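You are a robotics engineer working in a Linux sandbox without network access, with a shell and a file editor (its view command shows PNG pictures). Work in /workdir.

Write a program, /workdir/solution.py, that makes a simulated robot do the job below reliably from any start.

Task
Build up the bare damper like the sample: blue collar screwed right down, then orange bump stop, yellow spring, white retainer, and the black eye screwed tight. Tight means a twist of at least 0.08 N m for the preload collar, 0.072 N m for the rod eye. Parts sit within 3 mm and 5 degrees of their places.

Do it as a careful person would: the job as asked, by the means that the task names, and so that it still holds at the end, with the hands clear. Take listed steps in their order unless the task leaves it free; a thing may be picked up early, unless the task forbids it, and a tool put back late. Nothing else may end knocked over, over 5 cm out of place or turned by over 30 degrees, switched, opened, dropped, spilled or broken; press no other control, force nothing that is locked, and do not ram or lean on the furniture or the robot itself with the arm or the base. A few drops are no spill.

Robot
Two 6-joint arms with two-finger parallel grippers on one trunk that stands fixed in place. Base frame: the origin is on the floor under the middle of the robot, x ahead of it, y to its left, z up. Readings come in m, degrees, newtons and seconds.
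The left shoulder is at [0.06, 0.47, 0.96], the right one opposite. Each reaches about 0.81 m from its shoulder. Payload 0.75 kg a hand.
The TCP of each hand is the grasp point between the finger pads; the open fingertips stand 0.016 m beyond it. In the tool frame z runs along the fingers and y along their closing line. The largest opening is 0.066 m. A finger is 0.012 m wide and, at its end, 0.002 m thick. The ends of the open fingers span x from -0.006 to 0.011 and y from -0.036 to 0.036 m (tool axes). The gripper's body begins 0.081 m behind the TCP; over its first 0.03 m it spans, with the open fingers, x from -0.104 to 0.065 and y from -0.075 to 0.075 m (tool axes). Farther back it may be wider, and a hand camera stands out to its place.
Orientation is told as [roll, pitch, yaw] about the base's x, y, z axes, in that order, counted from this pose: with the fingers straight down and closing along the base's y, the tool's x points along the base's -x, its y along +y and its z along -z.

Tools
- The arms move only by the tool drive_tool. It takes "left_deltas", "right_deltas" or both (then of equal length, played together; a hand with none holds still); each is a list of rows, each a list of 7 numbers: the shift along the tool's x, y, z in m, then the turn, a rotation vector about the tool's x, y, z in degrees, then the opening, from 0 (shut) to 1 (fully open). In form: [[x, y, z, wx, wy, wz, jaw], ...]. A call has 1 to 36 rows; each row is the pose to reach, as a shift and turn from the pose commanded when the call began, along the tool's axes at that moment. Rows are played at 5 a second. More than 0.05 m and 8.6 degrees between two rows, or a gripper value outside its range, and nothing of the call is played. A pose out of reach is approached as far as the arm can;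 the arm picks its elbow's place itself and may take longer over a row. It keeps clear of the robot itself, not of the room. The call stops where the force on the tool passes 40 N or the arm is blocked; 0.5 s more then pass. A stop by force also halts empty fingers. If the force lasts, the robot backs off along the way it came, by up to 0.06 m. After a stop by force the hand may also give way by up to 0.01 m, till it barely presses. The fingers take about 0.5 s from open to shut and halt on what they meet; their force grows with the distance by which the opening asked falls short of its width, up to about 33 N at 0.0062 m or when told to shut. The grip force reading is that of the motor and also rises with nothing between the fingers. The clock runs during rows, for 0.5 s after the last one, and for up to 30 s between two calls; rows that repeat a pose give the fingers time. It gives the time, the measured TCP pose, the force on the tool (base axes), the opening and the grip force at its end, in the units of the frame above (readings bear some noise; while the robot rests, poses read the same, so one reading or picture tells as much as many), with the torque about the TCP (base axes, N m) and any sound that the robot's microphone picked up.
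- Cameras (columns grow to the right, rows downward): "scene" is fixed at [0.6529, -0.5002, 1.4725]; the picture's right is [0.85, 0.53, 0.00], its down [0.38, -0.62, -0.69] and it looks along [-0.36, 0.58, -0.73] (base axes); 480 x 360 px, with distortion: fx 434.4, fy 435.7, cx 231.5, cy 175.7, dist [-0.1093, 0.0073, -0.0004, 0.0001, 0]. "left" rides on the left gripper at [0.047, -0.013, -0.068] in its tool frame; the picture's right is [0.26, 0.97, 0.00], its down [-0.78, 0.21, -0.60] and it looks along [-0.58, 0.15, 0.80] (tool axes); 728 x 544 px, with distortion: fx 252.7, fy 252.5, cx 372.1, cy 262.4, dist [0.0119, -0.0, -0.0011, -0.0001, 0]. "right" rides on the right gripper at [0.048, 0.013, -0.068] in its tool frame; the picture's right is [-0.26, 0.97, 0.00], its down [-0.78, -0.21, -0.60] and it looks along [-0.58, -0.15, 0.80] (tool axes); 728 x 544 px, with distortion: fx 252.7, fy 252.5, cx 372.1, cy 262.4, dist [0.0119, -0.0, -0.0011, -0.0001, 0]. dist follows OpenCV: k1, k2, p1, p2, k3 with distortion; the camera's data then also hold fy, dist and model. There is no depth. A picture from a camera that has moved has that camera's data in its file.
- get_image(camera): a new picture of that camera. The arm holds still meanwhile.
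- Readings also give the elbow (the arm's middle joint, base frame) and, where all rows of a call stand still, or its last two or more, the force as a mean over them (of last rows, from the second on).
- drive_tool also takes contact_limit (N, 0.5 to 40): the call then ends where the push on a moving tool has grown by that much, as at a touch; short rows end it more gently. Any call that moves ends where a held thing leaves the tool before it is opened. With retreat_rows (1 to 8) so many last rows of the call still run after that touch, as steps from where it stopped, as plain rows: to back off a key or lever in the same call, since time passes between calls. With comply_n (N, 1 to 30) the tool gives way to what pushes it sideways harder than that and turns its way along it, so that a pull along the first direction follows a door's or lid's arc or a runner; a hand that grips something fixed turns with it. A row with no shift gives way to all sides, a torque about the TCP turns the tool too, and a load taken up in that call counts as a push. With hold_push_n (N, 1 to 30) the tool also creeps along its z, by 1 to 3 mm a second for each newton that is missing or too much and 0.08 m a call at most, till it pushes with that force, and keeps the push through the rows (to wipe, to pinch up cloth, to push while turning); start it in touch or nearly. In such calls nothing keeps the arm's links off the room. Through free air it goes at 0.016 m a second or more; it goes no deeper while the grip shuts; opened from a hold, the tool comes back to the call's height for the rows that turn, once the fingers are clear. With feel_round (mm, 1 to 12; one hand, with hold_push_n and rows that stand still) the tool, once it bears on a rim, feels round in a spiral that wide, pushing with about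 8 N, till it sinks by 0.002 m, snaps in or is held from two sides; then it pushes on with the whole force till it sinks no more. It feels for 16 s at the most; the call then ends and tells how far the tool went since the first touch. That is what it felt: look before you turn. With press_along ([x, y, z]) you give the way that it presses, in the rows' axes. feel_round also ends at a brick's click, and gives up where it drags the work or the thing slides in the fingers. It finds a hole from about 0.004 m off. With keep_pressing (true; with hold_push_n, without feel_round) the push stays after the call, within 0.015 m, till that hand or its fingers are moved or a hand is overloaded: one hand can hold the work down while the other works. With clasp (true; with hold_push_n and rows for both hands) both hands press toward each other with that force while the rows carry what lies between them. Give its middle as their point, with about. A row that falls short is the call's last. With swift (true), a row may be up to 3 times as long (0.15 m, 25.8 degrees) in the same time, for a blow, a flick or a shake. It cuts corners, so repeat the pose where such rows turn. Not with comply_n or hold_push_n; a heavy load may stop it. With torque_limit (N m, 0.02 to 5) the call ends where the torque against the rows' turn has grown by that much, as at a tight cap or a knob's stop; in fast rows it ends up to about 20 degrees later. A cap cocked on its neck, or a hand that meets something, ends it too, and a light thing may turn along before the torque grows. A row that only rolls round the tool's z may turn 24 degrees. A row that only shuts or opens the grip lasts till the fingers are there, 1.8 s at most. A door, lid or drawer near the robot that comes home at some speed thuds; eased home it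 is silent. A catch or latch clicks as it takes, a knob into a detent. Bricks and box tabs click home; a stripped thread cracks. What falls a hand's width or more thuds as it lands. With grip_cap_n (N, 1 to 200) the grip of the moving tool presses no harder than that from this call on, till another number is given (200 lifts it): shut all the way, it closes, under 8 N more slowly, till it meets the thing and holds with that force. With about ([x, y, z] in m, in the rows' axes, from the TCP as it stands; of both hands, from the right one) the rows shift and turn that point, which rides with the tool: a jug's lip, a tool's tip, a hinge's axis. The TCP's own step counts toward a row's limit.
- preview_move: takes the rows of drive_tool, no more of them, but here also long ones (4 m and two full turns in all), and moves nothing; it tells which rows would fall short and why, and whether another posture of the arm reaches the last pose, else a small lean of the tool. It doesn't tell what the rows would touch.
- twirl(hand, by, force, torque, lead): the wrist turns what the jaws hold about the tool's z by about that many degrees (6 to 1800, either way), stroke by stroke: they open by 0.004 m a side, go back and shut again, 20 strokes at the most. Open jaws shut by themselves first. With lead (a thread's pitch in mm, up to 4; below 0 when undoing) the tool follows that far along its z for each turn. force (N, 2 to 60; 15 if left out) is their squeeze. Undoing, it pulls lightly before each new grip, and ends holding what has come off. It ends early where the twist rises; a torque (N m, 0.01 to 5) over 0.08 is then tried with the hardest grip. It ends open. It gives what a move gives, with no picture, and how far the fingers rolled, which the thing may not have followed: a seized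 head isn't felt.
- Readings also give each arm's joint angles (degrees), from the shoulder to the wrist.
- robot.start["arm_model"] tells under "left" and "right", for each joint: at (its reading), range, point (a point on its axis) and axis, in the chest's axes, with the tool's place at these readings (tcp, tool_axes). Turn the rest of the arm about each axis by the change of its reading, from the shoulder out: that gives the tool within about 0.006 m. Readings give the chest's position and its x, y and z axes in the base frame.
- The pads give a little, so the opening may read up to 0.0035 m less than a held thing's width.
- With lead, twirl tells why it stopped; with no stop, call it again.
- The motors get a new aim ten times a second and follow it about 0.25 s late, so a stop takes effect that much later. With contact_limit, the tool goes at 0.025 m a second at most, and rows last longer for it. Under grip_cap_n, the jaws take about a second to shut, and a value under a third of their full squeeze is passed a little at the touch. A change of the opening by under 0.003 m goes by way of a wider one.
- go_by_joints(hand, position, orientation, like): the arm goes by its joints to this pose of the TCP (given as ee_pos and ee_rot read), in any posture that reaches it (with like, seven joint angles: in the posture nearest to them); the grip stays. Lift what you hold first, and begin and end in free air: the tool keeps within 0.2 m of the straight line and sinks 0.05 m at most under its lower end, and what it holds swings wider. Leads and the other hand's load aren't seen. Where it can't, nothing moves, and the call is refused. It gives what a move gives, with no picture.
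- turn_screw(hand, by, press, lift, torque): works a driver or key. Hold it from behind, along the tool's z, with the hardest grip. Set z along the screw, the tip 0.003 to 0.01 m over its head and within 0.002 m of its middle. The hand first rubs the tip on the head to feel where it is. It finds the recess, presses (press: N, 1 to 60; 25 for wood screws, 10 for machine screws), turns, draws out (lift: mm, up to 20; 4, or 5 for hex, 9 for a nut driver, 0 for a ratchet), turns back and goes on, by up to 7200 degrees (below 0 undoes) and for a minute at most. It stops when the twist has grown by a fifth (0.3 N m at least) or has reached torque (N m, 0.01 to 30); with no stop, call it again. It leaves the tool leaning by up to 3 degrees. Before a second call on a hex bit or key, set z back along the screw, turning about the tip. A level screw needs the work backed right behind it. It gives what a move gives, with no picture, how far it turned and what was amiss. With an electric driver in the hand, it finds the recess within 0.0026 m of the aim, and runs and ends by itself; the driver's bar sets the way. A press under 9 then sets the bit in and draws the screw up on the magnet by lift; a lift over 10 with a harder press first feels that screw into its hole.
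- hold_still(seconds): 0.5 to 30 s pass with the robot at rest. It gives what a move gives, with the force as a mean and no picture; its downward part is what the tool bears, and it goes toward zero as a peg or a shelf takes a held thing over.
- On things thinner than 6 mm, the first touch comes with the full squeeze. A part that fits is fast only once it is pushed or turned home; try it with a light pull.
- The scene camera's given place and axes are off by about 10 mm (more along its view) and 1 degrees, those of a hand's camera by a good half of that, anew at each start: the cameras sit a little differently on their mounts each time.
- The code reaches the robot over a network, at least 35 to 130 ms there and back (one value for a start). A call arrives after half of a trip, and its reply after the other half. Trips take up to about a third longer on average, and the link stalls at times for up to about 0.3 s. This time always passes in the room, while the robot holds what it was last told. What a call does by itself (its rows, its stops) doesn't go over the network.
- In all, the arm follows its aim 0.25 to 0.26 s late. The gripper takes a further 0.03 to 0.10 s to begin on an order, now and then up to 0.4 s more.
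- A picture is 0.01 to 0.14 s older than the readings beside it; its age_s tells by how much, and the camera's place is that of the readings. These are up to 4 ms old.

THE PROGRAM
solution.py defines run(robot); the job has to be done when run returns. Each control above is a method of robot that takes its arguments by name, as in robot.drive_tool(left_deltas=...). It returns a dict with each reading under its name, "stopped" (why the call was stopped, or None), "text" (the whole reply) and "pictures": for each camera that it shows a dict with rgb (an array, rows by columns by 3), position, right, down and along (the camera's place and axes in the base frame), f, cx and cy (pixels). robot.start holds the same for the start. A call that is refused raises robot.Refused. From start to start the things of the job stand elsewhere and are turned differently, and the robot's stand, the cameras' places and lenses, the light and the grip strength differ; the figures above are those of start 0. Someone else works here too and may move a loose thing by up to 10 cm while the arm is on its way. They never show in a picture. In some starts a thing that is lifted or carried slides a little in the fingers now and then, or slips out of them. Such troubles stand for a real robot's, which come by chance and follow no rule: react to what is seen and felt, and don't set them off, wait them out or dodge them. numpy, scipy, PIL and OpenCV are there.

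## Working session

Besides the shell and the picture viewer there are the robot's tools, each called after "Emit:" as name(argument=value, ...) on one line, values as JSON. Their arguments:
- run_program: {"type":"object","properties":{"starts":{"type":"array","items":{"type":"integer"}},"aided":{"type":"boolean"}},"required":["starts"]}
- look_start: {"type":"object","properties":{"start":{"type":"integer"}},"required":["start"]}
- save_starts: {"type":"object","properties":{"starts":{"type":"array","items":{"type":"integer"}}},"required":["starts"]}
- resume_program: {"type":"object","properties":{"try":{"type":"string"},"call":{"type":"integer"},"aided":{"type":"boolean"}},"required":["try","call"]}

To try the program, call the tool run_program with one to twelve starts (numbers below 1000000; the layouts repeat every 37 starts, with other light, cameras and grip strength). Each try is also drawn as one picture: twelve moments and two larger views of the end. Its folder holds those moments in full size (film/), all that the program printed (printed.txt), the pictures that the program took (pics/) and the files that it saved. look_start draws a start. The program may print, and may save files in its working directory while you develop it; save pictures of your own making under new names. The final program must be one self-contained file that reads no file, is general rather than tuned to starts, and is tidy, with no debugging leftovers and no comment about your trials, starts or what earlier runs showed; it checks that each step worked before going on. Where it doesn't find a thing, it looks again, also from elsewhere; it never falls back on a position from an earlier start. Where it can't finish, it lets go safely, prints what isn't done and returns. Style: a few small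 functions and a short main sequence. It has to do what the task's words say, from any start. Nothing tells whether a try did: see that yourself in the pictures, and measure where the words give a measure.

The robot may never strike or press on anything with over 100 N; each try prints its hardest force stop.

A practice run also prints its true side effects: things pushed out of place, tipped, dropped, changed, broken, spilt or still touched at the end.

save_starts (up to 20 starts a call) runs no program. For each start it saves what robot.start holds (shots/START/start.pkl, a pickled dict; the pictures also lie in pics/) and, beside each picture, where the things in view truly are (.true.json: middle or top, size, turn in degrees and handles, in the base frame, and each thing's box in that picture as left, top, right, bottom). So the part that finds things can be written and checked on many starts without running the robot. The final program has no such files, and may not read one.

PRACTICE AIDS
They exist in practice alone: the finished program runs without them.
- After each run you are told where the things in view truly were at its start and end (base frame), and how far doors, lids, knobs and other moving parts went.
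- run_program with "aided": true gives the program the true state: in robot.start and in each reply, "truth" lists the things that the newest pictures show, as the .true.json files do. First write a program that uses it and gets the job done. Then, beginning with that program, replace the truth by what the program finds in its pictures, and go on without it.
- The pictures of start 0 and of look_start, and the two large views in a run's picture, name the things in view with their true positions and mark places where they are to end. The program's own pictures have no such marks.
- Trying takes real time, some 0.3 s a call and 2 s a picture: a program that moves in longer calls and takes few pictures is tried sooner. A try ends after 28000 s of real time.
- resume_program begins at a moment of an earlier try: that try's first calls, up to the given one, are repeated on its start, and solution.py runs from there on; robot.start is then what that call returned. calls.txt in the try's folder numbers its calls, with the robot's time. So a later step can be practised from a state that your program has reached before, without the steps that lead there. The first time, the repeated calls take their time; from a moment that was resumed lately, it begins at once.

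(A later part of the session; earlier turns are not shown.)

Emit:
run_program(starts=[68,69,71,72,73,39,57,66], aided=true)

```text
start 68: the program ran to its end; ended at 959 s after 461 calls; force stops 0; side effects: none; picture: runs/033_start68/film.png
truly, at the start (base frame, m): bump stop middle [0.387, 0.051, 0.756], turned -25.0 degrees; coil spring middle [0.507, 0.126, 0.787], turned 87.0 degrees; spring retainer middle [0.491, -0.01, 0.754], turned -90.0 degrees; preload collar middle [0.443, -0.087, 0.754], turned 5.0 degrees; rod eye middle [0.429, -0.128, 0.765], turned -8.0 degrees
truly, at the end (base frame, m): bump stop middle [0.535, -0.14, 0.844], turned -75.0 degrees; coil spring middle [0.535, -0.139, 0.833], turned 72.0 degrees; spring retainer middle [0.535, -0.14, 0.869], turned -43.0 degrees; preload collar middle [0.535, -0.14, 0.791], turned -7.0 degrees; rod eye middle [0.535, -0.14, 0.889], turned -143.0 degrees; cooling head middle [0.51, -0.555, 0.764], turned -90.0 degrees; cylinder liner middle [0.49, -0.625, 0.755], turned -90.0 degrees
truly, parts that move: shock absorber rod slides from 0 (shut) to 11 (open) mm: -0 at the start, -0 to -0 on the way, -0 at the end; tester switch slides from 0 (shut) to 10 (open) mm: 0 at the start, 0 to 0 on the way, 0 at the end; tester knob turns from 0 (shut) to 135 (open) degrees: 45 at the start, 45 to 45 on the way, 45 at the end; top desk cabinet drawer slides from 0 (shut) to 315 (open) mm: 0 at the start, 0 to 0 on the way, 0 at the end
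!! call 41 blue collar: it is not where it was hand z0.7938 T[431 -34 754] y22 t0
!! call 217 yellow spring: it slid in the fingers hand z0.8285 T[506 128 787] y83 t0
collar T[ 535 -140  791] y-7 t0 | stop T[ 535 -140  844] y-75 t0 | spring T[ 535 -139  833] y72 t0 | retainer T[ 535 -140  869] y-43 t0 | eye T[ 535 -140  889] y-143 t0

start 69: the program ran to its end; ended at 789 s after 377 calls; force stops 0; side effects: none; picture: runs/033_start69/film.png
truly, at the start (base frame, m): bump stop middle [0.299, 0.075, 0.756], turned -36.0 degrees; coil spring middle [0.409, 0.264, 0.787], turned -94.0 degrees; spring retainer middle [0.317, -0.006, 0.754], turned 158.0 degrees; preload collar middle [0.461, 0.181, 0.754], turned -6.0 degrees; rod eye middle [0.347, -0.179, 0.765], turned 21.0 degrees; wheel nut middle [0.565, 0.24, 0.78], turned -120.0 degrees; hub carrier middle [0.568, 0.238, 0.766], turned -120.0 degrees; model shock absorber middle [0.567, 0.185, 0.757], turned -90.0 degrees; hub carrier middle [0.568, 0.286, 0.766], turned -70.0 degrees; model shock absorber middle [0.567, 0.15, 0.757], turned -90.0 degrees; shock absorber rod middle [0.592, 0.185, 0.757], slid to -0.0 (shut 0.0, open 0.011); shock absorber rod middle [0.592, 0.15, 0.757], slid to -0.0 (shut 0.0, open 0.011); tester switch middle [0.64, 0.21, 0.78], slid to 0.0 (shut 0.0, open 0.01); tester knob middle [0.67, 0.205, 0.782], turned to 45.0 degrees (shut 0.0, open 135.0); drive shaft middle [0.628, 0.36, 0.753], turned -94.0 degrees; servo tester middle [0.682, 0.205, 0.763], turned -90.0 degrees
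truly, at the end (base frame, m): bump stop middle [0.435, 0.06, 0.844], turned 29.0 degrees; coil spring middle [0.435, 0.06, 0.833], turned -89.0 degrees; spring retainer middle [0.435, 0.06, 0.869], turned 136.0 degrees; preload collar middle [0.435, 0.06, 0.791], turned -62.0 degrees; rod eye middle [0.435, 0.06, 0.889], turned -64.0 degrees; cooling head middle [0.41, -0.355, 0.764], turned -90.0 degrees; cylinder liner middle [0.39, -0.425, 0.755], turned -90.0 degrees; silencer middle [0.515, -0.328, 0.757], turned -90.0 degrees; hub carrier middle [0.568, 0.286, 0.766], turned -70.0 degrees
truly, parts that move: shock absorber rod slides from 0 (shut) to 11 (open) mm: -0 at the start, -0 to -0 on the way, -0 at the end; tester switch slides from 0 (shut) to 10 (open) mm: 0 at the start, 0 to 0 on the way, 0 at the end; tester knob turns from 0 (shut) to 135 (open) degrees: 45 at the start, 45 to 45 on the way, 45 at the end; servo arm turns from -70 (shut) to 70 (open) degrees: 20 at the start, 20 to 20 on the way, 20 at the end; top desk cabinet drawer slides from 0 (shut) to 315 (open) mm: 0 at the start, 0 to 0 on the way, 0 at the end; second desk cabinet drawer slides from 0 (shut) to 315 (open) mm: 0 at the start, 0 to 0 on the way, 0 at the end
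collar T[435  60 791] y-62 t0 | stop T[435  60 844] y29 t0 | spring T[435  60 833] y-89 t0 | retainer T[435  60 869] y136 t0 | eye T[435  60 889] y-64 t0

start 71: the program ran to its end; ended at 756 s after 355 calls; force stops 0; side effects: none; picture: runs/033_start71/film.png
truly, at the start (base frame, m): bump stop middle [0.442, -0.038, 0.756], turned -126.0 degrees; coil spring middle [0.409, 0.037, 0.787], turned -10.0 degrees; spring retainer middle [0.35, -0.202, 0.754], turned 43.0 degrees; preload collar middle [0.374, -0.066, 0.754], turned -7.0 degrees; rod eye middle [0.291, -0.208, 0.765], turned 43.0 degrees; wheel nut middle [0.565, 0.085, 0.78], turned -70.0 degrees; hub carrier middle [0.567, 0.038, 0.766], turned -120.0 degrees; hub carrier middle [0.568, 0.086, 0.766], turned -70.0 degrees; model shock absorber middle [0.567, -0.015, 0.757], turned -90.0 degrees; model shock absorber middle [0.567, -0.05, 0.757], turned -90.0 degrees; narrow model wheel middle [0.575, -0.235, 0.771], turned -40.0 degrees; shock absorber rod middle [0.592, -0.015, 0.757], slid to -0.0 (shut 0.0, open 0.011); shock absorber rod middle [0.592, -0.05, 0.757], slid to -0.0 (shut 0.0, open 0.011); wide model wheel middle [0.58, -0.34, 0.776], turned -90.0 degrees; tester switch middle [0.64, 0.01, 0.78], slid to 0.0 (shut 0.0, open 0.01)
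truly, at the end (base frame, m): bump stop middle [0.435, -0.14, 0.844], turned -61.0 degrees; coil spring middle [0.435, -0.14, 0.833], turned -27.0 degrees; spring retainer middle [0.435, -0.14, 0.869], turned 8.0 degrees; preload collar middle [0.435, -0.14, 0.791], turned 7.0 degrees; rod eye middle [0.435, -0.14, 0.889], turned -167.0 degrees; cooling head middle [0.41, -0.555, 0.764], turned -90.0 degrees; cylinder liner middle [0.39, -0.625, 0.755], turned -90.0 degrees; silencer middle [0.515, -0.528, 0.757], turned -90.0 degrees; wide model wheel middle [0.58, -0.34, 0.776], turned -90.0 degrees
truly, parts that move: shock absorber rod slides from 0 (shut) to 11 (open) mm: -0 at the start, -0 to -0 on the way, -0 at the end; tester switch slides from 0 (shut) to 10 (open) mm: 0 at the start, 0 to 0 on the way, 0 at the end; tester knob turns from 0 (shut) to 135 (open) degrees: 45 at the start, 45 to 45 on the way, 45 at the end; servo arm turns from -70 (shut) to 70 (open) degrees: 20 at the start, 20 to 20 on the way, 20 at the end; top desk cabinet drawer slides from 0 (shut) to 315 (open) mm: 0 at the start, 0 to 0 on the way, 0 at the end; second desk cabinet drawer slides from 0 (shut) to 315 (open) mm: 0 at the start, 0 to 0 on the way, 0 at the end
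collar T[ 435 -140  791] y7 t0 | stop T[ 435 -140  844] y-61 t0 | spring T[ 435 -140  833] y-27 t0 | retainer T[ 435 -140  869] y8 t0 | eye T[ 435 -140  889] y-167 t0

start 72: the program ran to its end; ended at 842 s after 404 calls; force stops 0; side effects: none; picture: runs/033_start72/film.png
truly, at the start (base frame, m): bump stop middle [0.439, 0.016, 0.756], turned -103.0 degrees; coil spring middle [0.495, 0.05, 0.787], turned -14.0 degrees; spring retainer middle [0.367, -0.18, 0.754], turned -76.0 degrees; preload collar middle [0.492, -0.009, 0.754], turned -107.0 degrees; rod eye middle [0.371, -0.322, 0.765], turned 34.0 degrees; narrow model wheel middle [0.625, -0.185, 0.771], turned -40.0 degrees; wide model wheel middle [0.63, -0.29, 0.776], turned -90.0 degrees; hub carrier middle [0.617, 0.089, 0.766], turned -120.0 degrees; model shock absorber middle [0.617, 0.035, 0.757], turned -90.0 degrees; model shock absorber middle [0.617, 0.0, 0.757], turned -90.0 degrees; hub carrier middle [0.618, 0.136, 0.766], turned -70.0 degrees; shock absorber rod middle [0.642, 0.035, 0.757], slid to -0.0 (shut 0.0, open 0.011); shock absorber rod middle [0.642, 0.0, 0.757], slid to -0.0 (shut 0.0, open 0.011); cooling head middle [0.46, -0.505, 0.764], turned -90.0 degrees; tester switch middle [0.69, 0.06, 0.78], slid to 0.0 (shut 0.0, open 0.01); silencer middle [0.565, -0.478, 0.757], turned -90.0 degrees
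truly, at the end (base frame, m): bump stop middle [0.485, -0.09, 0.844], turned -56.0 degrees; coil spring middle [0.485, -0.09, 0.833], turned -10.0 degrees; spring retainer middle [0.485, -0.09, 0.869], turned -94.0 degrees; preload collar middle [0.485, -0.09, 0.791], turned -98.0 degrees; rod eye middle [0.485, -0.09, 0.889], turned -177.0 degrees; cooling head middle [0.46, -0.505, 0.764], turned -90.0 degrees; silencer middle [0.565, -0.478, 0.757], turned -90.0 degrees
truly, parts that move: shock absorber rod slides from 0 (shut) to 11 (open) mm: -0 at the start, -0 to -0 on the way, -0 at the end; tester switch slides from 0 (shut) to 10 (open) mm: 0 at the start, 0 to 0 on the way, 0 at the end; tester knob turns from 0 (shut) to 135 (open) degrees: 45 at the start, 45 to 45 on the way, 45 at the end; servo arm turns from -70 (shut) to 70 (open) degrees: 20 at the start, 20 to 20 on the way, 20 at the end; top desk cabinet drawer slides from 0 (shut) to 315 (open) mm: 0 at the start, 0 to 0 on the way, 0 at the end; second desk cabinet drawer slides from 0 (shut) to 315 (open) mm: 0 at the start, 0 to 0 on the way, 0 at the end
!! call 41 blue collar: it is not where it was hand z0.7915 T[417 -39 754] y-107 t0
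collar T[485 -90 791] y-98 t0 | stop T[485 -90 844] y-56 t0 | spring T[485 -90 833] y-10 t0 | retainer T[485 -90 869] y-94 t0 | eye T[485 -90 889] y-177 t0

start 73: the program ran to its end; ended at 1068 s after 509 calls; force stops 0; side effects: none; picture: runs/033_start73/film.png
truly, at the start (base frame, m): bump stop middle [0.312, -0.05, 0.756], turned -57.0 degrees; coil spring middle [0.318, 0.003, 0.787], turned 140.0 degrees; spring retainer middle [0.427, -0.248, 0.754], turned 86.0 degrees; preload collar middle [0.406, -0.055, 0.754], turned -170.0 degrees; rod eye middle [0.363, -0.248, 0.765], turned -170.0 degrees; hub carrier middle [0.567, 0.039, 0.766], turned -120.0 degrees; hub carrier middle [0.568, 0.086, 0.766], turned -70.0 degrees; model shock absorber middle [0.567, -0.015, 0.757], turned -90.0 degrees; model shock absorber middle [0.567, -0.05, 0.757], turned -90.0 degrees; shock absorber rod middle [0.592, -0.015, 0.757], slid to -0.0 (shut 0.0, open 0.011); shock absorber rod middle [0.592, -0.05, 0.757], slid to -0.0 (shut 0.0, open 0.011); tester switch middle [0.64, 0.01, 0.78], slid to 0.0 (shut 0.0, open 0.01)
truly, at the end (base frame, m): bump stop middle [0.435, -0.14, 0.844], turned -152.0 degrees; coil spring middle [0.435, -0.14, 0.833], turned 111.0 degrees; spring retainer middle [0.435, -0.14, 0.869], turned 94.0 degrees; preload collar middle [0.435, -0.14, 0.791], turned -166.0 degrees; rod eye middle [0.435, -0.14, 0.889], turned 148.0 degrees; cooling head middle [0.41, -0.555, 0.764], turned -90.0 degrees; cylinder liner middle [0.39, -0.625, 0.755], turned -90.0 degrees; silencer middle [0.515, -0.528, 0.757], turned -90.0 degrees; wide model wheel middle [0.58, -0.34, 0.776], turned -90.0 degrees
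truly, parts that move: shock absorber rod slides from 0 (shut) to 11 (open) mm: -0 at the start, -0 to -0 on the way, -0 at the end; tester switch slides from 0 (shut) to 10 (open) mm: 0 at the start, 0 to 0 on the way, 0 at the end; tester knob turns from 0 (shut) to 135 (open) degrees: 45 at the start, 45 to 45 on the way, 45 at the end; servo arm turns from -70 (shut) to 70 (open) degrees: 20 at the start, 20 to 20 on the way, 20 at the end; top desk cabinet drawer slides from 0 (shut) to 315 (open) mm: 0 at the start, 0 to 0 on the way, 0 at the end
!! call 403 black rod eye: it does not get tight hand z0.9131 T[ 435 -140  889] y151 t0
collar T[ 435 -140  791] y-166 t0 | stop T[ 435 -140  844] y-152 t0 | spring T[ 435 -140  833] y111 t0 | retainer T[ 435 -140  869] y94 t0 | eye T[ 435 -140  889] y148 t0

start 39: the program ran to its end; ended at 128 s after 64 calls; force stops 0; side effects: none; picture: runs/033_start39/film.png
truly, at the start (base frame, m): bump stop middle [0.36, 0.106, 0.756], turned -29.0 degrees; coil spring middle [0.457, 0.112, 0.787], turned -39.0 degrees; spring retainer middle [0.442, -0.115, 0.754], turned -22.0 degrees; preload collar middle [0.409, 0.051, 0.754], turned -171.0 degrees; rod eye middle [0.509, -0.087, 0.765], turned -126.0 degrees; cooling head middle [0.46, -0.405, 0.764], turned -90.0 degrees; wide model wheel middle [0.63, -0.19, 0.776], turned -90.0 degrees; narrow model wheel middle [0.625, -0.085, 0.771], turned -40.0 degrees; silencer middle [0.565, -0.378, 0.757], turned -90.0 degrees; cylinder liner middle [0.44, -0.475, 0.755], turned -90.0 degrees
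truly, at the end (base frame, m): bump stop middle [0.36, 0.106, 0.756], turned -29.0 degrees; coil spring middle [0.457, 0.112, 0.787], turned -39.0 degrees; spring retainer middle [0.442, -0.115, 0.754], turned -22.0 degrees; preload collar middle [0.486, 0.011, 0.836], turned -154.0 degrees; rod eye middle [0.509, -0.087, 0.765], turned -126.0 degrees; cooling head middle [0.46, -0.405, 0.764], turned -90.0 degrees; cylinder liner middle [0.44, -0.475, 0.755], turned -90.0 degrees; silencer middle [0.565, -0.378, 0.757], turned -90.0 degrees
truly, parts that move: shock absorber rod slides from 0 (shut) to 11 (open) mm: -0 at the start, -0 to -0 on the way, -0 at the end; tester switch slides from 0 (shut) to 10 (open) mm: 0 at the start, 0 to 0 on the way, 0 at the end; servo arm turns from -70 (shut) to 70 (open) degrees: 20 at the start, 20 to 20 on the way, 20 at the end; tester knob turns from 0 (shut) to 135 (open) degrees: 45 at the start, 45 to 45 on the way, 45 at the end; top desk cabinet drawer slides from 0 (shut) to 315 (open) mm: 0 at the start, 0 to 0 on the way, 0 at the end
collar T[486  11 836] y-154 t22 | stop T[360 106 756] y-29 t0 | spring T[457 112 787] y-39 t0 | retainer T[ 442 -115  754] y-22 t0 | eye T[509 -87 765] y-126 t0

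start 57: the program ran to its end; ended at 716 s after 340 calls; force stops 0; side effects: none; picture: runs/033_start57/film.png
truly, at the start (base frame, m): bump stop middle [0.281, -0.101, 0.756], turned 154.0 degrees; coil spring middle [0.308, 0.091, 0.787], turned 58.0 degrees; spring retainer middle [0.38, -0.254, 0.754], turned 42.0 degrees; preload collar middle [0.335, -0.063, 0.754], turned -85.0 degrees; rod eye middle [0.339, -0.177, 0.765], turned -64.0 degrees; hub carrier middle [0.567, 0.038, 0.766], turned -120.0 degrees; model shock absorber middle [0.567, -0.015, 0.757], turned -90.0 degrees; hub carrier middle [0.568, 0.086, 0.766], turned -70.0 degrees; model shock absorber middle [0.567, -0.05, 0.757], turned -90.0 degrees; shock absorber rod middle [0.592, -0.015, 0.757], slid to -0.0 (shut 0.0, open 0.011); shock absorber rod middle [0.592, -0.05, 0.757], slid to -0.0 (shut 0.0, open 0.011); tester switch middle [0.64, 0.01, 0.78], slid to 0.0 (shut 0.0, open 0.01)
truly, at the end (base frame, m): bump stop middle [0.435, -0.14, 0.844], turned 45.0 degrees; coil spring middle [0.435, -0.14, 0.833], turned 35.0 degrees; spring retainer middle [0.435, -0.14, 0.869], turned 108.0 degrees; preload collar middle [0.435, -0.14, 0.791], turned -131.0 degrees; rod eye middle [0.435, -0.14, 0.889], turned -106.0 degrees; cooling head middle [0.41, -0.555, 0.764], turned -90.0 degrees; cylinder liner middle [0.39, -0.625, 0.755], turned -90.0 degrees; silencer middle [0.515, -0.528, 0.757], turned -90.0 degrees; wide model wheel middle [0.58, -0.34, 0.776], turned -90.0 degrees
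truly, parts that move: shock absorber rod slides from 0 (shut) to 11 (open) mm: -0 at the start, -0 to -0 on the way, -0 at the end; tester switch slides from 0 (shut) to 10 (open) mm: 0 at the start, 0 to 0 on the way, 0 at the end; tester knob turns from 0 (shut) to 135 (open) degrees: 45 at the start, 45 to 45 on the way, 45 at the end; servo arm turns from -70 (shut) to 70 (open) degrees: 20 at the start, 20 to 20 on the way, 20 at the end; top desk cabinet drawer slides from 0 (shut) to 315 (open) mm: 0 at the start, 0 to 0 on the way, 0 at the end
collar T[ 435 -140  791] y-131 t0 | stop T[ 435 -140  844] y45 t0 | spring T[ 435 -140  833] y35 t0 | retainer T[ 435 -140  869] y108 t0 | eye T[ 435 -140  889] y-106 t0

start 66: the program ran to its end; ended at 812 s after 384 calls; force stops 0; side effects: none; picture: runs/033_start66/film.png
truly, at the start (base frame, m): bump stop middle [0.366, -0.015, 0.756], turned -64.0 degrees; coil spring middle [0.501, 0.075, 0.787], turned -65.0 degrees; spring retainer middle [0.562, -0.16, 0.754], turned -142.0 degrees; preload collar middle [0.397, 0.121, 0.754], turned 164.0 degrees; rod eye middle [0.505, -0.205, 0.765], turned -178.0 degrees; wheel nut middle [0.442, 0.216, 0.78], turned -75.0 degrees; wheel nut middle [0.41, 0.247, 0.78], turned -25.0 degrees; hub carrier middle [0.445, 0.216, 0.766], turned -75.0 degrees; model shock absorber middle [0.482, 0.178, 0.757], turned -45.0 degrees; hub carrier middle [0.411, 0.25, 0.766], turned -25.0 degrees; model shock absorber middle [0.507, 0.153, 0.757], turned -45.0 degrees; shock absorber rod middle [0.5, 0.196, 0.757], slid to -0.0 (shut 0.0, open 0.011); shock absorber rod middle [0.525, 0.171, 0.757], slid to -0.0 (shut 0.0, open 0.011); tester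 switch middle [0.516, 0.247, 0.78], slid to 0.0 (shut 0.0, open 0.01); tester knob middle [0.541, 0.265, 0.782], turned to 45.0 degrees (shut 0.0, open 135.0); drive shaft middle [0.402, 0.345, 0.753], turned -49.0 degrees
truly, at the end (base frame, m): bump stop middle [0.477, -0.003, 0.844], turned -121.0 degrees; coil spring middle [0.477, -0.004, 0.833], turned -88.0 degrees; spring retainer middle [0.477, -0.004, 0.869], turned -155.0 degrees; preload collar middle [0.477, -0.004, 0.791], turned 152.0 degrees; rod eye middle [0.477, -0.004, 0.889], turned 141.0 degrees; hub carrier middle [0.411, 0.25, 0.766], turned -25.0 degrees; hub carrier middle [0.445, 0.216, 0.766], turned -75.0 degrees; tester switch middle [0.516, 0.247, 0.78], slid to 0.0 (shut 0.0, open 0.01); model shock absorber middle [0.482, 0.178, 0.757], turned -45.0 degrees; shock absorber rod middle [0.5, 0.196, 0.757], slid to -0.0 (shut 0.0, open 0.011); servo tester middle [0.549, 0.273, 0.763], turned -45.0 degrees
truly, parts that move: shock absorber rod slides from 0 (shut) to 11 (open) mm: -0 at the start, -0 to -0 on the way, -0 at the end; tester switch slides from 0 (shut) to 10 (open) mm: 0 at the start, 0 to 0 on the way, 0 at the end; tester knob turns from 0 (shut) to 135 (open) degrees: 45 at the start, 45 to 45 on the way, 45 at the end; servo arm turns from -70 (shut) to 70 (open) degrees: 20 at the start, 20 to 20 on the way, 20 at the end
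collar T[477  -4 791] y152 t0 | stop T[477  -3 844] y-121 t0 | spring T[477  -4 833] y-88 t0 | retainer T[477  -4 869] y-155 t0 | eye T[477  -4 889] y141 t0
```

```bash
cd /workdir; ls; wc -l src/*; cat runs/033_start39/printed.txt | tail -30; tail -30 runs/033_start39/dbg.txt
```

```text
__pycache__
ba.py
build.py
cal.pkl
dev.py
dev_solution.py
ed.py
final.py
fitstand.py
good_029.py
harness.py
kin.py
lib.py
logs.py
montage.py
off.py
pics
rec.py
replay.py
runs
sfm.py
shots
solution.py
src
start0
survey_x.pkl
t_back.py
t_band.py
t_cal.py
t_col.py
t_dims.py
t_dump.py
t_epi.py
t_epi2.py
t_ext.py
t_eye.py
t_eyeturn.py
t_find.py
t_finger.py
t_hand.py
t_hand2.py
t_lag.py
t_lag2.py
t_log.py
t_look.py
t_look2.py
t_mem.py
t_ortho.py
t_phase.py
t_pickfit.py
t_picks.py
t_plan.py
t_plan2.py
t_plan3.py
t_rel.py
t_rel2.py
t_ret.py
t_ret2.py
t_ret3.py
t_rod.py
t_rod2.py
t_sight.py
t_slide.py
t_spring.py
t_stock.py
t_survey.py
t_tau.py
t_tau2.py
t_tight.py
t_tmp.py
t_total.py
t_truth.py
t_v.py
view
   60 src/10_geometry.py
  185 src/20_arm.py
  163 src/30_view.py
  165 src/40_calibration.py
  219 src/50_parts.py
   82 src/60_plan.py
  232 src/70_hold.py
  252 src/80_job.py
 1358 total
collar T[486  11 836] y-154 t22 | stop T[360 106 756] y-29 t0 | spring T[457 112 787] y-39 t0 | retainer T[ 442 -115  754] y-22 t0 | eye T[509 -87 765] y-126 t0
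  stock blue collar 0.9 E[-1.  -5.   0.3] t0/0
  stock orange bump stop 0.98 E[ 0. -5.  0.] t0/0
  stock yellow spring 0.87 E[ 1. -5.  0.] t0/0
  stock white retainer 0.91 E[-2.  -4.   0.5] t0/0
  stock black rod eye 0.81 E[-1. -6.  0.] t0/0
== checkpoint survey call 34
blue collar plan 1.73 right 25 26 [ 3. 93.]
  place [1.] E[ 2.1 -4.7 -1.5] t0/0
  place [1. 1.] E[ 1.9 -4.8 -0.9] t0/0
  place [1. 1. 1.] E[ 1.7 -4.8 -0.4] t0/0
  grip [ 0.2 -0.4  0.5  4.4 -2.4 -2.6] 0.033
  in hand 0.3 [ 0.3 -0.2  0.2] 0.8 E[ 1.2 -5.6 -0.8] t2/2
  in hand -0.2 [ 0.1  0.1 -0.3] 0.5 E[ 1.3 -6.2 -1.4] t0/0
  in hand 0.3 [-0.1  0.   0.2] 0.7 E[ 1.5 -5.5 -0.7] t0/0
Stopped: row 1 steps farther than a row can; nothing moved. Not done: blue collar, orange bump stop, yellow spring, white retainer, black rod eye.
```

```bash
cd /workdir; cat src/10_geometry.py src/20_arm.py src/30_view.py
```

```text
"""Builds up the bare damper: collar, bump stop, spring, retainer and rod eye."""
import itertools
from contextlib import suppress

import cv2
import numpy as np
from scipy import ndimage
from scipy.optimize import least_squares, minimize
from scipy.spatial.transform import Rotation

TABLE = 0.75
OPENING = 0.066
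UP = np.array([0.0, 0.0, 1.0])
deg = np.radians


class Failed(Exception):
    """A step that could not be done."""


# ---------------------------------------------------------------- geometry

def turn(vector):
    return Rotation.from_rotvec(vector).as_matrix()


def pose(position=(0, 0, 0), rotation=np.eye(3)):
    T = np.tile(np.eye(4), np.shape(rotation)[:-2] + (1, 1))
    T[..., :3, :3], T[..., :3, 3] = rotation, position
    return T


def step(six):
    """The pose for a shift and a rotation vector."""
    return pose(six[:3], turn(six[3:]))


def gap(A, B):
    """Shift and rotation vector that lead from pose B to pose A."""
    return np.r_[A[:3, 3] - B[:3, 3], Rotation.from_matrix(A[:3, :3] @ B[:3, :3].T).as_rotvec()]


def carry(T, points):
    return np.asarray(points) @ T[:3, :3].T + T[:3, 3]


def attitude(roll, pitch, yaw):
    """Tool axes for angles in degrees, counted as the robot counts them."""
    return Rotation.from_euler("xyz", [roll, pitch, yaw], degrees=True).as_matrix() * [-1, 1, -1]


def yaw_of(T):
    return np.arctan2(-T[0, 1], T[1, 1])


def unit(v):
    return v / np.linalg.norm(v, axis=-1, keepdims=True)


inv, norm = np.linalg.inv, np.linalg.norm


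# ---------------------------------------------------------------- arms

JOINTS = [0, 1, 3, 4, 5, 6]
SLACK = deg([0.12, 0.8, 0.35, 0.15, 0.2, 0.2])  # about how far a joint's aim must lead before it moves
TRUST = np.array([0.7, 1, 0.4, 0.4, 0.4, 0.4])  # how much one reading tells of that
NUDGE = deg([0.03, 0.1, 0.08])                  # least change of aim for a joint that sticks


class Arm:
    """One arm: kinematics, the errors found in its readings, and friction-aware motion."""

    def __init__(self, robot, name):
        self.robot, self.name, self.side = robot, name, 1 if name == "left" else -1
        start = robot.start
        model = start["arm_model"][name]
        chest = pose(start["chest position"], np.array(start["chest axes"]).T)
        self.zero, self.limits = deg(model["at"])[JOINTS], deg(model["range"])[JOINTS]
        self.points = carry(chest, model["point"])[JOINTS]
        self.axes = unit(np.array(model["axis"])[JOINTS] @ chest[:3, :3].T)
        self.home = chest @ pose(model["tcp"], Rotation.from_matrix(np.array(model["tool_axes"]).T).as_matrix())
        self.upper, self.fore = norm(self.points[[2, 4]] - self.points[[1, 2]], axis=1)
        self.errors = np.zeros(12)              # six joint offsets, then the camera's seat
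        self.band = np.array([-SLACK, SLACK])   # aim minus reading at which a joint gives way, back and forth
        self.lead = np.zeros(6)                 # where in that band the aim lies, from -1 to 1
        self.outline = None
        self.read(start)
        self.aim, self.jaw = self.q.copy(), min(self.width, OPENING)

    def links(self, q):
        T = np.eye(4)
        for i in range(6):
            R = turn(np.multiply.outer(q[..., i] - self.zero[i], self.axes[i]))
            T = T @ pose(self.points[i] - R @ self.points[i], R)
            yield T

    def fk(self, q):
        return list(self.links(q))[-1] @ self.home

    def jacobian(self, q):
        links = np.array(list(self.links(q)))
        axes = np.einsum("nij,nj->ni", links[:, :3, :3], self.axes)
        points = np.einsum("nij,nj->ni", links[:, :3, :3], self.points) + links[:, :3, 3]
        T = links[-1] @ self.home
        return T, np.c_[np.cross(axes, T[:3, 3] - points), axes].T

    def ik(self, T, seed):
        """The joint readings at which the tool truly has pose T."""
        q = seed + self.errors[:6]
        for _ in range(40):
            now, J = self.jacobian(q)
            error = gap(T, now)
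            if abs(error).max() < 1e-5:
                break
            change = np.linalg.solve(J.T @ J + 1e-6 * np.eye(6), J.T @ error)
            q = q + change * min(1, 0.3 / abs(change).max())
            q[2] = max(q[2], deg(18))
        return q - self.errors[:6]

    def wrist(self, T):
        """The wrist's offset from the shoulder at a tool pose."""
        return T[:3, 3] - T[:3, 2] * norm(self.home[:3, 3] - self.points[4]) - self.points[1]

    def heading(self, place):
        return np.arctan2(*(place - self.points[1])[1::-1])

    def overreach(self, T):
        """By how much a tool pose lies too far out, for a bent elbow and a shoulder short of its stop."""
        slope = np.arccos((self.points[2, 2] - self.points[1, 2]) / self.upper)
        lowest = slope + self.limits[1, 1] + self.errors[1] - self.zero[1] - deg(2.5)
        out, up = self.upper * np.array([np.sin(lowest), np.cos(lowest)])
        wrist = self.wrist(T)
        beyond = norm(wrist[:2]) - out - np.sqrt(max(0, self.fore ** 2 - min(0, wrist[2] - up) ** 2))
        return max(beyond, norm(wrist) - 0.985 * (self.upper + self.fore))

    def bent(self, T):
        """True if the wrist is well bent, and not backward, at a tool pose; a straight one would spin."""
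        wrist = self.wrist(T)
        along = (wrist @ wrist + self.upper ** 2 - self.fore ** 2) / (2 * norm(wrist))
        upward = unit(UP - wrist * wrist[2] / (wrist @ wrist))
        elbow = along * unit(wrist) + np.sqrt(max(0, self.upper ** 2 - along ** 2)) * upward
        forearm = unit(wrist - elbow)
        return forearm @ T[:3, 2] < np.cos(deg(17)) and np.cross(np.cross(UP, wrist), forearm) @ T[:3, 2] > 0

    def drawn_in(self, T):
        """The pose, drawn toward the shoulder as far as needed to reach it."""
        for _ in range(3):
            T = pose(-max(0, self.overreach(T)) * unit(self.wrist(T) * [1, 1, 0])) @ T
        return T

    def read(self, reply):
        """Takes in a reply; the tool's position sharpens the rounded joint angles."""
        q = deg(reply[self.name + "_joint angles"])[JOINTS]
        T, J = self.jacobian(q)
        self.q = q + np.linalg.pinv(J[:3]) @ (reply[self.name + "_ee_pos"] - T[:3, 3])
        self.width, self.reply = reply[self.name + "_grip_width"], reply

    @property
    def tool(self):
        return self.fk(self.q + self.errors[:6])

    def lag(self, lead):
        return self.band.mean(axis=0) + lead * (self.band[1] - self.band[0]) / 2

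    def drive(self, aims, jaw=None, free=True, **options):
        """Plays joint aims as rows; in free air it learns the friction from them."""
        self.jaw = self.jaw if jaw is None else float(np.clip(jaw, 0, OPENING))
        steps = inv(self.fk(self.aim)) @ self.fk(np.array(aims))
        turns = Rotation.from_matrix(steps[:, :3, :3]).as_rotvec(degrees=True)
        rows = np.c_[steps[:, :3, 3], turns, np.full(len(aims), self.jaw / OPENING)]
        before = self.q
        self.read(self.robot.drive_tool(**{self.name + "_deltas": rows.tolist()}, **options))
        self.aim = aims[-1].copy()
        if self.reply["stopped"]:
            self.aim = self.q.copy()
            if "left the tool" in self.reply["stopped"]:
                raise Failed("it slipped out of the fingers")
            if "torque_limit" not in options:
                raise Failed("the hand met something")
        elif "out of reach" in self.reply["text"]:
            self.aim = self.q + self.lag(self.lead)
        elif free:
            for edge, way in zip(self.band, (-1, 1)):
                miss = self.aim - self.q - edge
                slid = (way * self.lead > 0.99) & (way * (self.q - before) > deg(0.08))
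                edge += TRUST * miss * (slid | (way * miss > 0))
            self.band = self.lag(0) + np.outer((-1, 1), np.maximum(self.lag(1) - self.lag(0), SLACK / 2))
        return self.reply

    def follow(self, poses, jaw=None, rest=0, **options):
        """Leads the tool through true poses, each joint's aim ahead by its friction."""
        q, last, rows = self.q, self.aim, []
        for T in poses:
            previous, q = q, self.ik(T, q)
            self.lead = np.clip(self.lead + 4 * (q - previous) / SLACK, -1, 1)
            aim = q + self.lag(self.lead)
            size = gap(self.fk(aim), self.fk(last))
            count = int(max(norm(size[:3]) / 0.045, norm(size[3:]) / deg(8), abs(aim - last).max() / deg(16))) + 1
            rows += list(np.linspace(last, aim, count + 1)[1:])
            last = aim
        rows += [last] * rest
        for i in range(0, len(rows), 36):
            if self.drive(rows[i:i + 36], jaw, **options)["stopped"]:
                break
        return self.reply

    def move(self, T, pace=0.03, **options):
        """Goes straight to a true pose, by at most `pace` metres a row, easing in and out."""
        start = self.tool
        spin = self.twist(T) - self.twist(start)
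        way = gap(pose(T[:3, 3], turn(-spin * UP) @ T[:3, :3]), start)
        count = int(1.5 * max(norm(way[:3]) / pace, np.hypot(spin, norm(way[3:])) / deg(8))) + 1
        poses = [pose(start[:3, 3] + s * way[:3], turn(s * spin * UP) @ turn(s * way[3:]) @ start[:3, :3])
                 for s in (1 - np.cos(np.linspace(0, np.pi, count + 1)[1:])) / 2]
        return self.follow([self.drawn_in(T) for T in poses[:-1]] + poses[-1:], **options)

    def twist(self, T):
        """The tool's yaw, counted so that the wrist need not pass its stop between two such values."""
        heading = self.heading(T[:3, 3])
        return heading + (yaw_of(T) - heading + np.pi) % (2 * np.pi) - np.pi

    def settle(self, place, point=(0, 0, 0), within=(0.0007, 0.001), tries=10, free=True):
        """Brings a point of the tool to a place, sideways and in height, by the three big joints."""
        for _ in range(tries):
            T, J = self.jacobian(self.q + self.errors[:6])
            error = place - carry(T, point)
            if norm(error[:2]) < within[0] and abs(error[2]) < within[1]:
                return True
            J = J[:3, :3] + np.cross(J[3:, :3].T, T[:3, :3] @ point).T
            change = np.zeros(6)
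            for joints in ([0, 2], [0, 1, 2]):
                change[joints] = np.linalg.lstsq((J.T * [1, 1, within[0] / within[1] * 0.5])[joints].T,
                                                 error * [1, 1, within[0] / within[1] * 0.5])[0]
                if abs(error - J @ change[:3])[2] < 0.8 * within[1]:
                    break
            needed = norm(J[:2] * change[:3], axis=0) / within[0] + abs(J[2] * change[:3]) / within[1] > 0.35
            way, aim = np.sign(change[:3]) * needed, self.aim.copy()
            self.lead[:3] = np.where(needed, way, self.lead[:3])
            aim[:3] += way * np.maximum(way * (self.q + change + self.lag(self.lead) - aim)[:3], NUDGE)
            self.drive([aim] * 3, free=free)
        return False

    def grip(self, jaw, **options):
        return self.drive([self.aim] * 2, jaw, free=False, **options)


# ---------------------------------------------------------------- pictures

# Finger outline as the hand's camera sees it (mm, tool axes, y from the pad): outer edge, tip, back edge.
FINGER = np.array([[17.5, 13.2, -20], [9.4, -0.2, 16], [7, -0.2, 16], [-1.1, -0.2, 16], [-15.5, 3.8, -25]]) / 1000


class View:
    """A picture from a hand's camera, placed by the arm's present calibration."""

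    def __init__(self, arm, picture=None):
        picture = picture or arm.robot.get_image(camera=arm.name)["pictures"][arm.name]
        axes = Rotation.from_matrix(np.array([picture["right"], picture["down"], picture["along"]]).T)
        self.arm, self.q, self.width = arm, arm.q, arm.width
        self.seat = inv(arm.fk(arm.q)) @ pose(picture["position"], axes.as_matrix())
        self.focus, self.centre = np.array([picture["f"], picture["fy"]]), np.array([picture["cx"], picture["cy"]])
        self.dist = np.array(picture["dist"], float)
        self.rgb = np.array(picture["rgb"], np.uint8)
        upper = self.rgb[:self.rgb.shape[0] // 2:2, ::2].reshape(-1, 3)
        self.white = np.median(upper[upper[:, 2] >= np.percentile(upper[:, 2], 60)], axis=0).astype(np.float32)

    @property
    def colour(self):
        return self.rgb / self.white

    @property
    def linear(self):
        """Proportional to the light, so that blur does not shift edges."""
        return cv2.LUT(self.rgb, (np.arange(256, dtype=np.float32)[:, None, None] / self.white) ** 2.2)

    @property
    def tool(self):
        return self.arm.fk(self.q + self.arm.errors[:6])

    @property
    def mount(self):
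        return self.seat @ step(self.arm.errors[6:])

    @property
    def camera(self):
        return self.tool @ self.mount

    def pixels(self, points, camera=None):
        """Where points show; `camera` is the camera's pose in their frame (the base frame if left out)."""
        p = carry(inv(self.camera if camera is None else camera), points)
        x, y = np.moveaxis(p[..., :2] / np.maximum(p[..., 2:], 0.004), -1, 0)
        k1, k2, p1, p2, _ = self.dist
        r2 = np.minimum(x * x + y * y, 4)
        radial = 1 + k1 * r2 + k2 * r2 * r2
        bend = np.stack([2 * p1 * x * y + p2 * (r2 + 2 * x * x), p1 * (r2 + 2 * y * y) + 2 * p2 * x * y], -1)
        return (np.stack([x, y], -1) * radial[..., None] + bend * (r2 < 4)[..., None]) * self.focus + self.centre

    def rays(self, pixels):
        """Unit rays, in the camera's axes, through pixels."""
        flat = cv2.undistortPoints(((pixels - self.centre) / self.focus).reshape(-1, 1, 2), np.eye(3), self.dist)
        return unit(np.c_[flat[:, 0], np.ones(len(flat))])

    def free(self, held=False):
        """True where no finger covers the picture, or could cover a thing that is held."""
        mask = np.ones(self.rgb.shape[:2], np.uint8)
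        tip = np.array([[x, y, 0.0165] for x in (-0.002, 0.009) for y in (-0.0005, 0.002)])
        far = np.array([[x, y, -0.02] for x in (-0.015, 0.02) for y in (0, 0.014)])
        for side in (1, -1):
            if held and side * self.mount[1, 3] < self.width / 2:
                continue
            near, back = (self.pixels((p + [0, self.width / 2, 0]) * [1, side, 1], self.mount) for p in (tip, far))
            hull = cv2.convexHull(np.r_[near, near + 10 * (back - near)].round().astype(np.int32))
            cv2.fillConvexPoly(mask, hull, 0)
        return cv2.erode(mask, np.ones((3, 3))) > 0


def sample(image, pixels, outside=np.nan):
    """Interpolated values of an image at an array of pixels."""
    flat = np.asarray(pixels, np.float32).reshape(pixels.shape[0], -1, 2)
    values = cv2.remap(np.asarray(image, np.float32), flat, None, cv2.INTER_LINEAR, borderValue=(outside,) * 4)
    return values.reshape(pixels.shape[:-1] + image.shape[2:])


def top_view(views, grid, height):
    """The median colour, over the views, of a grid of places at one height over the table."""
    points = np.dstack([grid, np.full(grid.shape[:2], TABLE + height)]).astype(np.float32)
    layers = np.empty((len(views),) + points.shape, np.float16)
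    for view, layer in zip(views, layers):
        pixels = np.vstack([view.pixels(strip) for strip in np.array_split(points, 8)])
        layer[:] = sample(np.where(view.free()[..., None], view.colour, np.nan), pixels)
        layer[norm(points - view.camera[:3, 3], axis=-1) > 0.5] = np.nan
    layers.sort(axis=0)
    count = sum(np.isfinite(layer) for layer in layers)[None]
    return np.nan_to_num(np.take_along_axis(layers, count // 2 % len(views), axis=0)[0]).astype(np.float32)


def circle(radius, height, angles):
    """Points and tangents of a level circle."""
    c, s = np.cos(angles), np.sin(angles)
    return np.c_[radius * c, radius * s, height + 0 * c, -s, c, 0 * c]


def segment(a, b, count):
    """Points and tangents of a straight edge, its ends left out."""
    return np.c_[np.linspace(a, b, count + 2)[1:-1], np.tile(unit(np.subtract(b, a)), (count, 1))]


def flanks(radius, low, high, eye, count):
    """The two outlines of an upright cylinder; seen from the eye, each runs with the cylinder on its left."""
    edges = []
    for side in (1, -1):
        angle = np.arctan2(eye[1], eye[0]) + side * np.arccos(min(1, radius / norm(eye[:2])))
        x, y = radius * np.cos(angle), radius * np.sin(angle)
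        edges.append(segment(*[(x, y, low), (x, y, high)][::side], count))
    return np.vstack(edges)


def hidden(points, eye, cylinders):
    """True for points that one of the upright cylinders (radius, low, high) hides from the eye."""
    way, covered = eye - points, np.zeros(len(points), bool)
    nearest = -(points[:, :2] * way[:, :2]).sum(1) / (way[:, :2] ** 2).sum(1)
    for radius, low, high in cylinders:
        first, last = np.clip(np.sort([(z - points[:, 2]) / way[:, 2] for z in (low, high)], axis=0), 0, 1)
        closest = points[:, :2] + way[:, :2] * np.clip(nearest, first, last)[:, None]
        covered |= (last - first > 0.002) & (norm(closest, axis=1) < radius - 0.0002)
    return covered


def edge_pixels(view, camera, edges):
    """The pixels of edge points and the normals there, which point to the edge's left."""
    pixels = view.pixels(edges[:, :3], camera)
    along = unit(view.pixels(edges[:, :3] + 1e-4 * edges[:, 3:], camera) - pixels + 1e-9)
    return pixels, along[:, ::-1] * [1, -1]


def find_edges(view, camera, edges, reach, image, free):
    """Seeks the strongest edge across each model edge. Gives rows of point, pixel, normal and weight."""
    pixels, normals = edge_pixels(view, camera, edges)
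    along = normals[:, ::-1] * [-1, 1]
    offsets = np.arange(-reach - 1.5, reach + 1.6, 0.25)
    probes = pixels[:, None] + offsets[:, None] * normals[:, None]
    profile = np.mean([sample(image, probes + k * along[:, None], 0) for k in (-1, 0, 1)], axis=0)
    slope = 4 * ndimage.gaussian_filter1d(profile, 2.5, axis=1, order=1)
    slope = norm(slope, axis=2) / 3 ** 0.5 if slope.ndim == 3 else slope
    peaks = (slope[:, 1:-1] >= slope[:, :-2]) & (slope[:, 1:-1] > slope[:, 2:])
    best = (peaks * slope[:, 1:-1] * np.exp(-(offsets[1:-1] / reach) ** 2)).argmax(axis=1) + 1
    a, b, c = (slope[np.arange(len(best)), best + k] for k in (-1, 0, 1))
    shift = offsets[best] + 0.125 * (a - c) / np.minimum(a - 2 * b + c, -1e-9)
    found = pixels + shift[:, None] * normals
    good = (b > 0.012) & (abs(shift) < reach) & (np.minimum(sample(free, found, 0), sample(free, pixels, 0)) > 0.99)
    return np.c_[edges[:, :3], found, normals, np.minimum(b / 0.08, 1)][good]


def misfit(view, camera, found):
    """How far, in pixels, the model's edge points lie across the edges that were found for them."""
    return ((view.pixels(found[:, :3], camera) - found[:, 3:5]) * found[:, 5:7]).sum(axis=1)


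def soften(residuals, scale):
    """Residuals whose squares grow ever more slowly beyond `scale`."""
    return np.sign(residuals) * np.sqrt(np.log1p((residuals / scale) ** 2))


def refine(residuals, start, spread, steps=8):
    """Least squares from a first guess whose entries may be off by about `spread`."""
    return start + least_squares(lambda change: residuals(start + change), 0 * start, x_scale=spread,
                                 max_nfev=steps, ftol=1e-3).x
```

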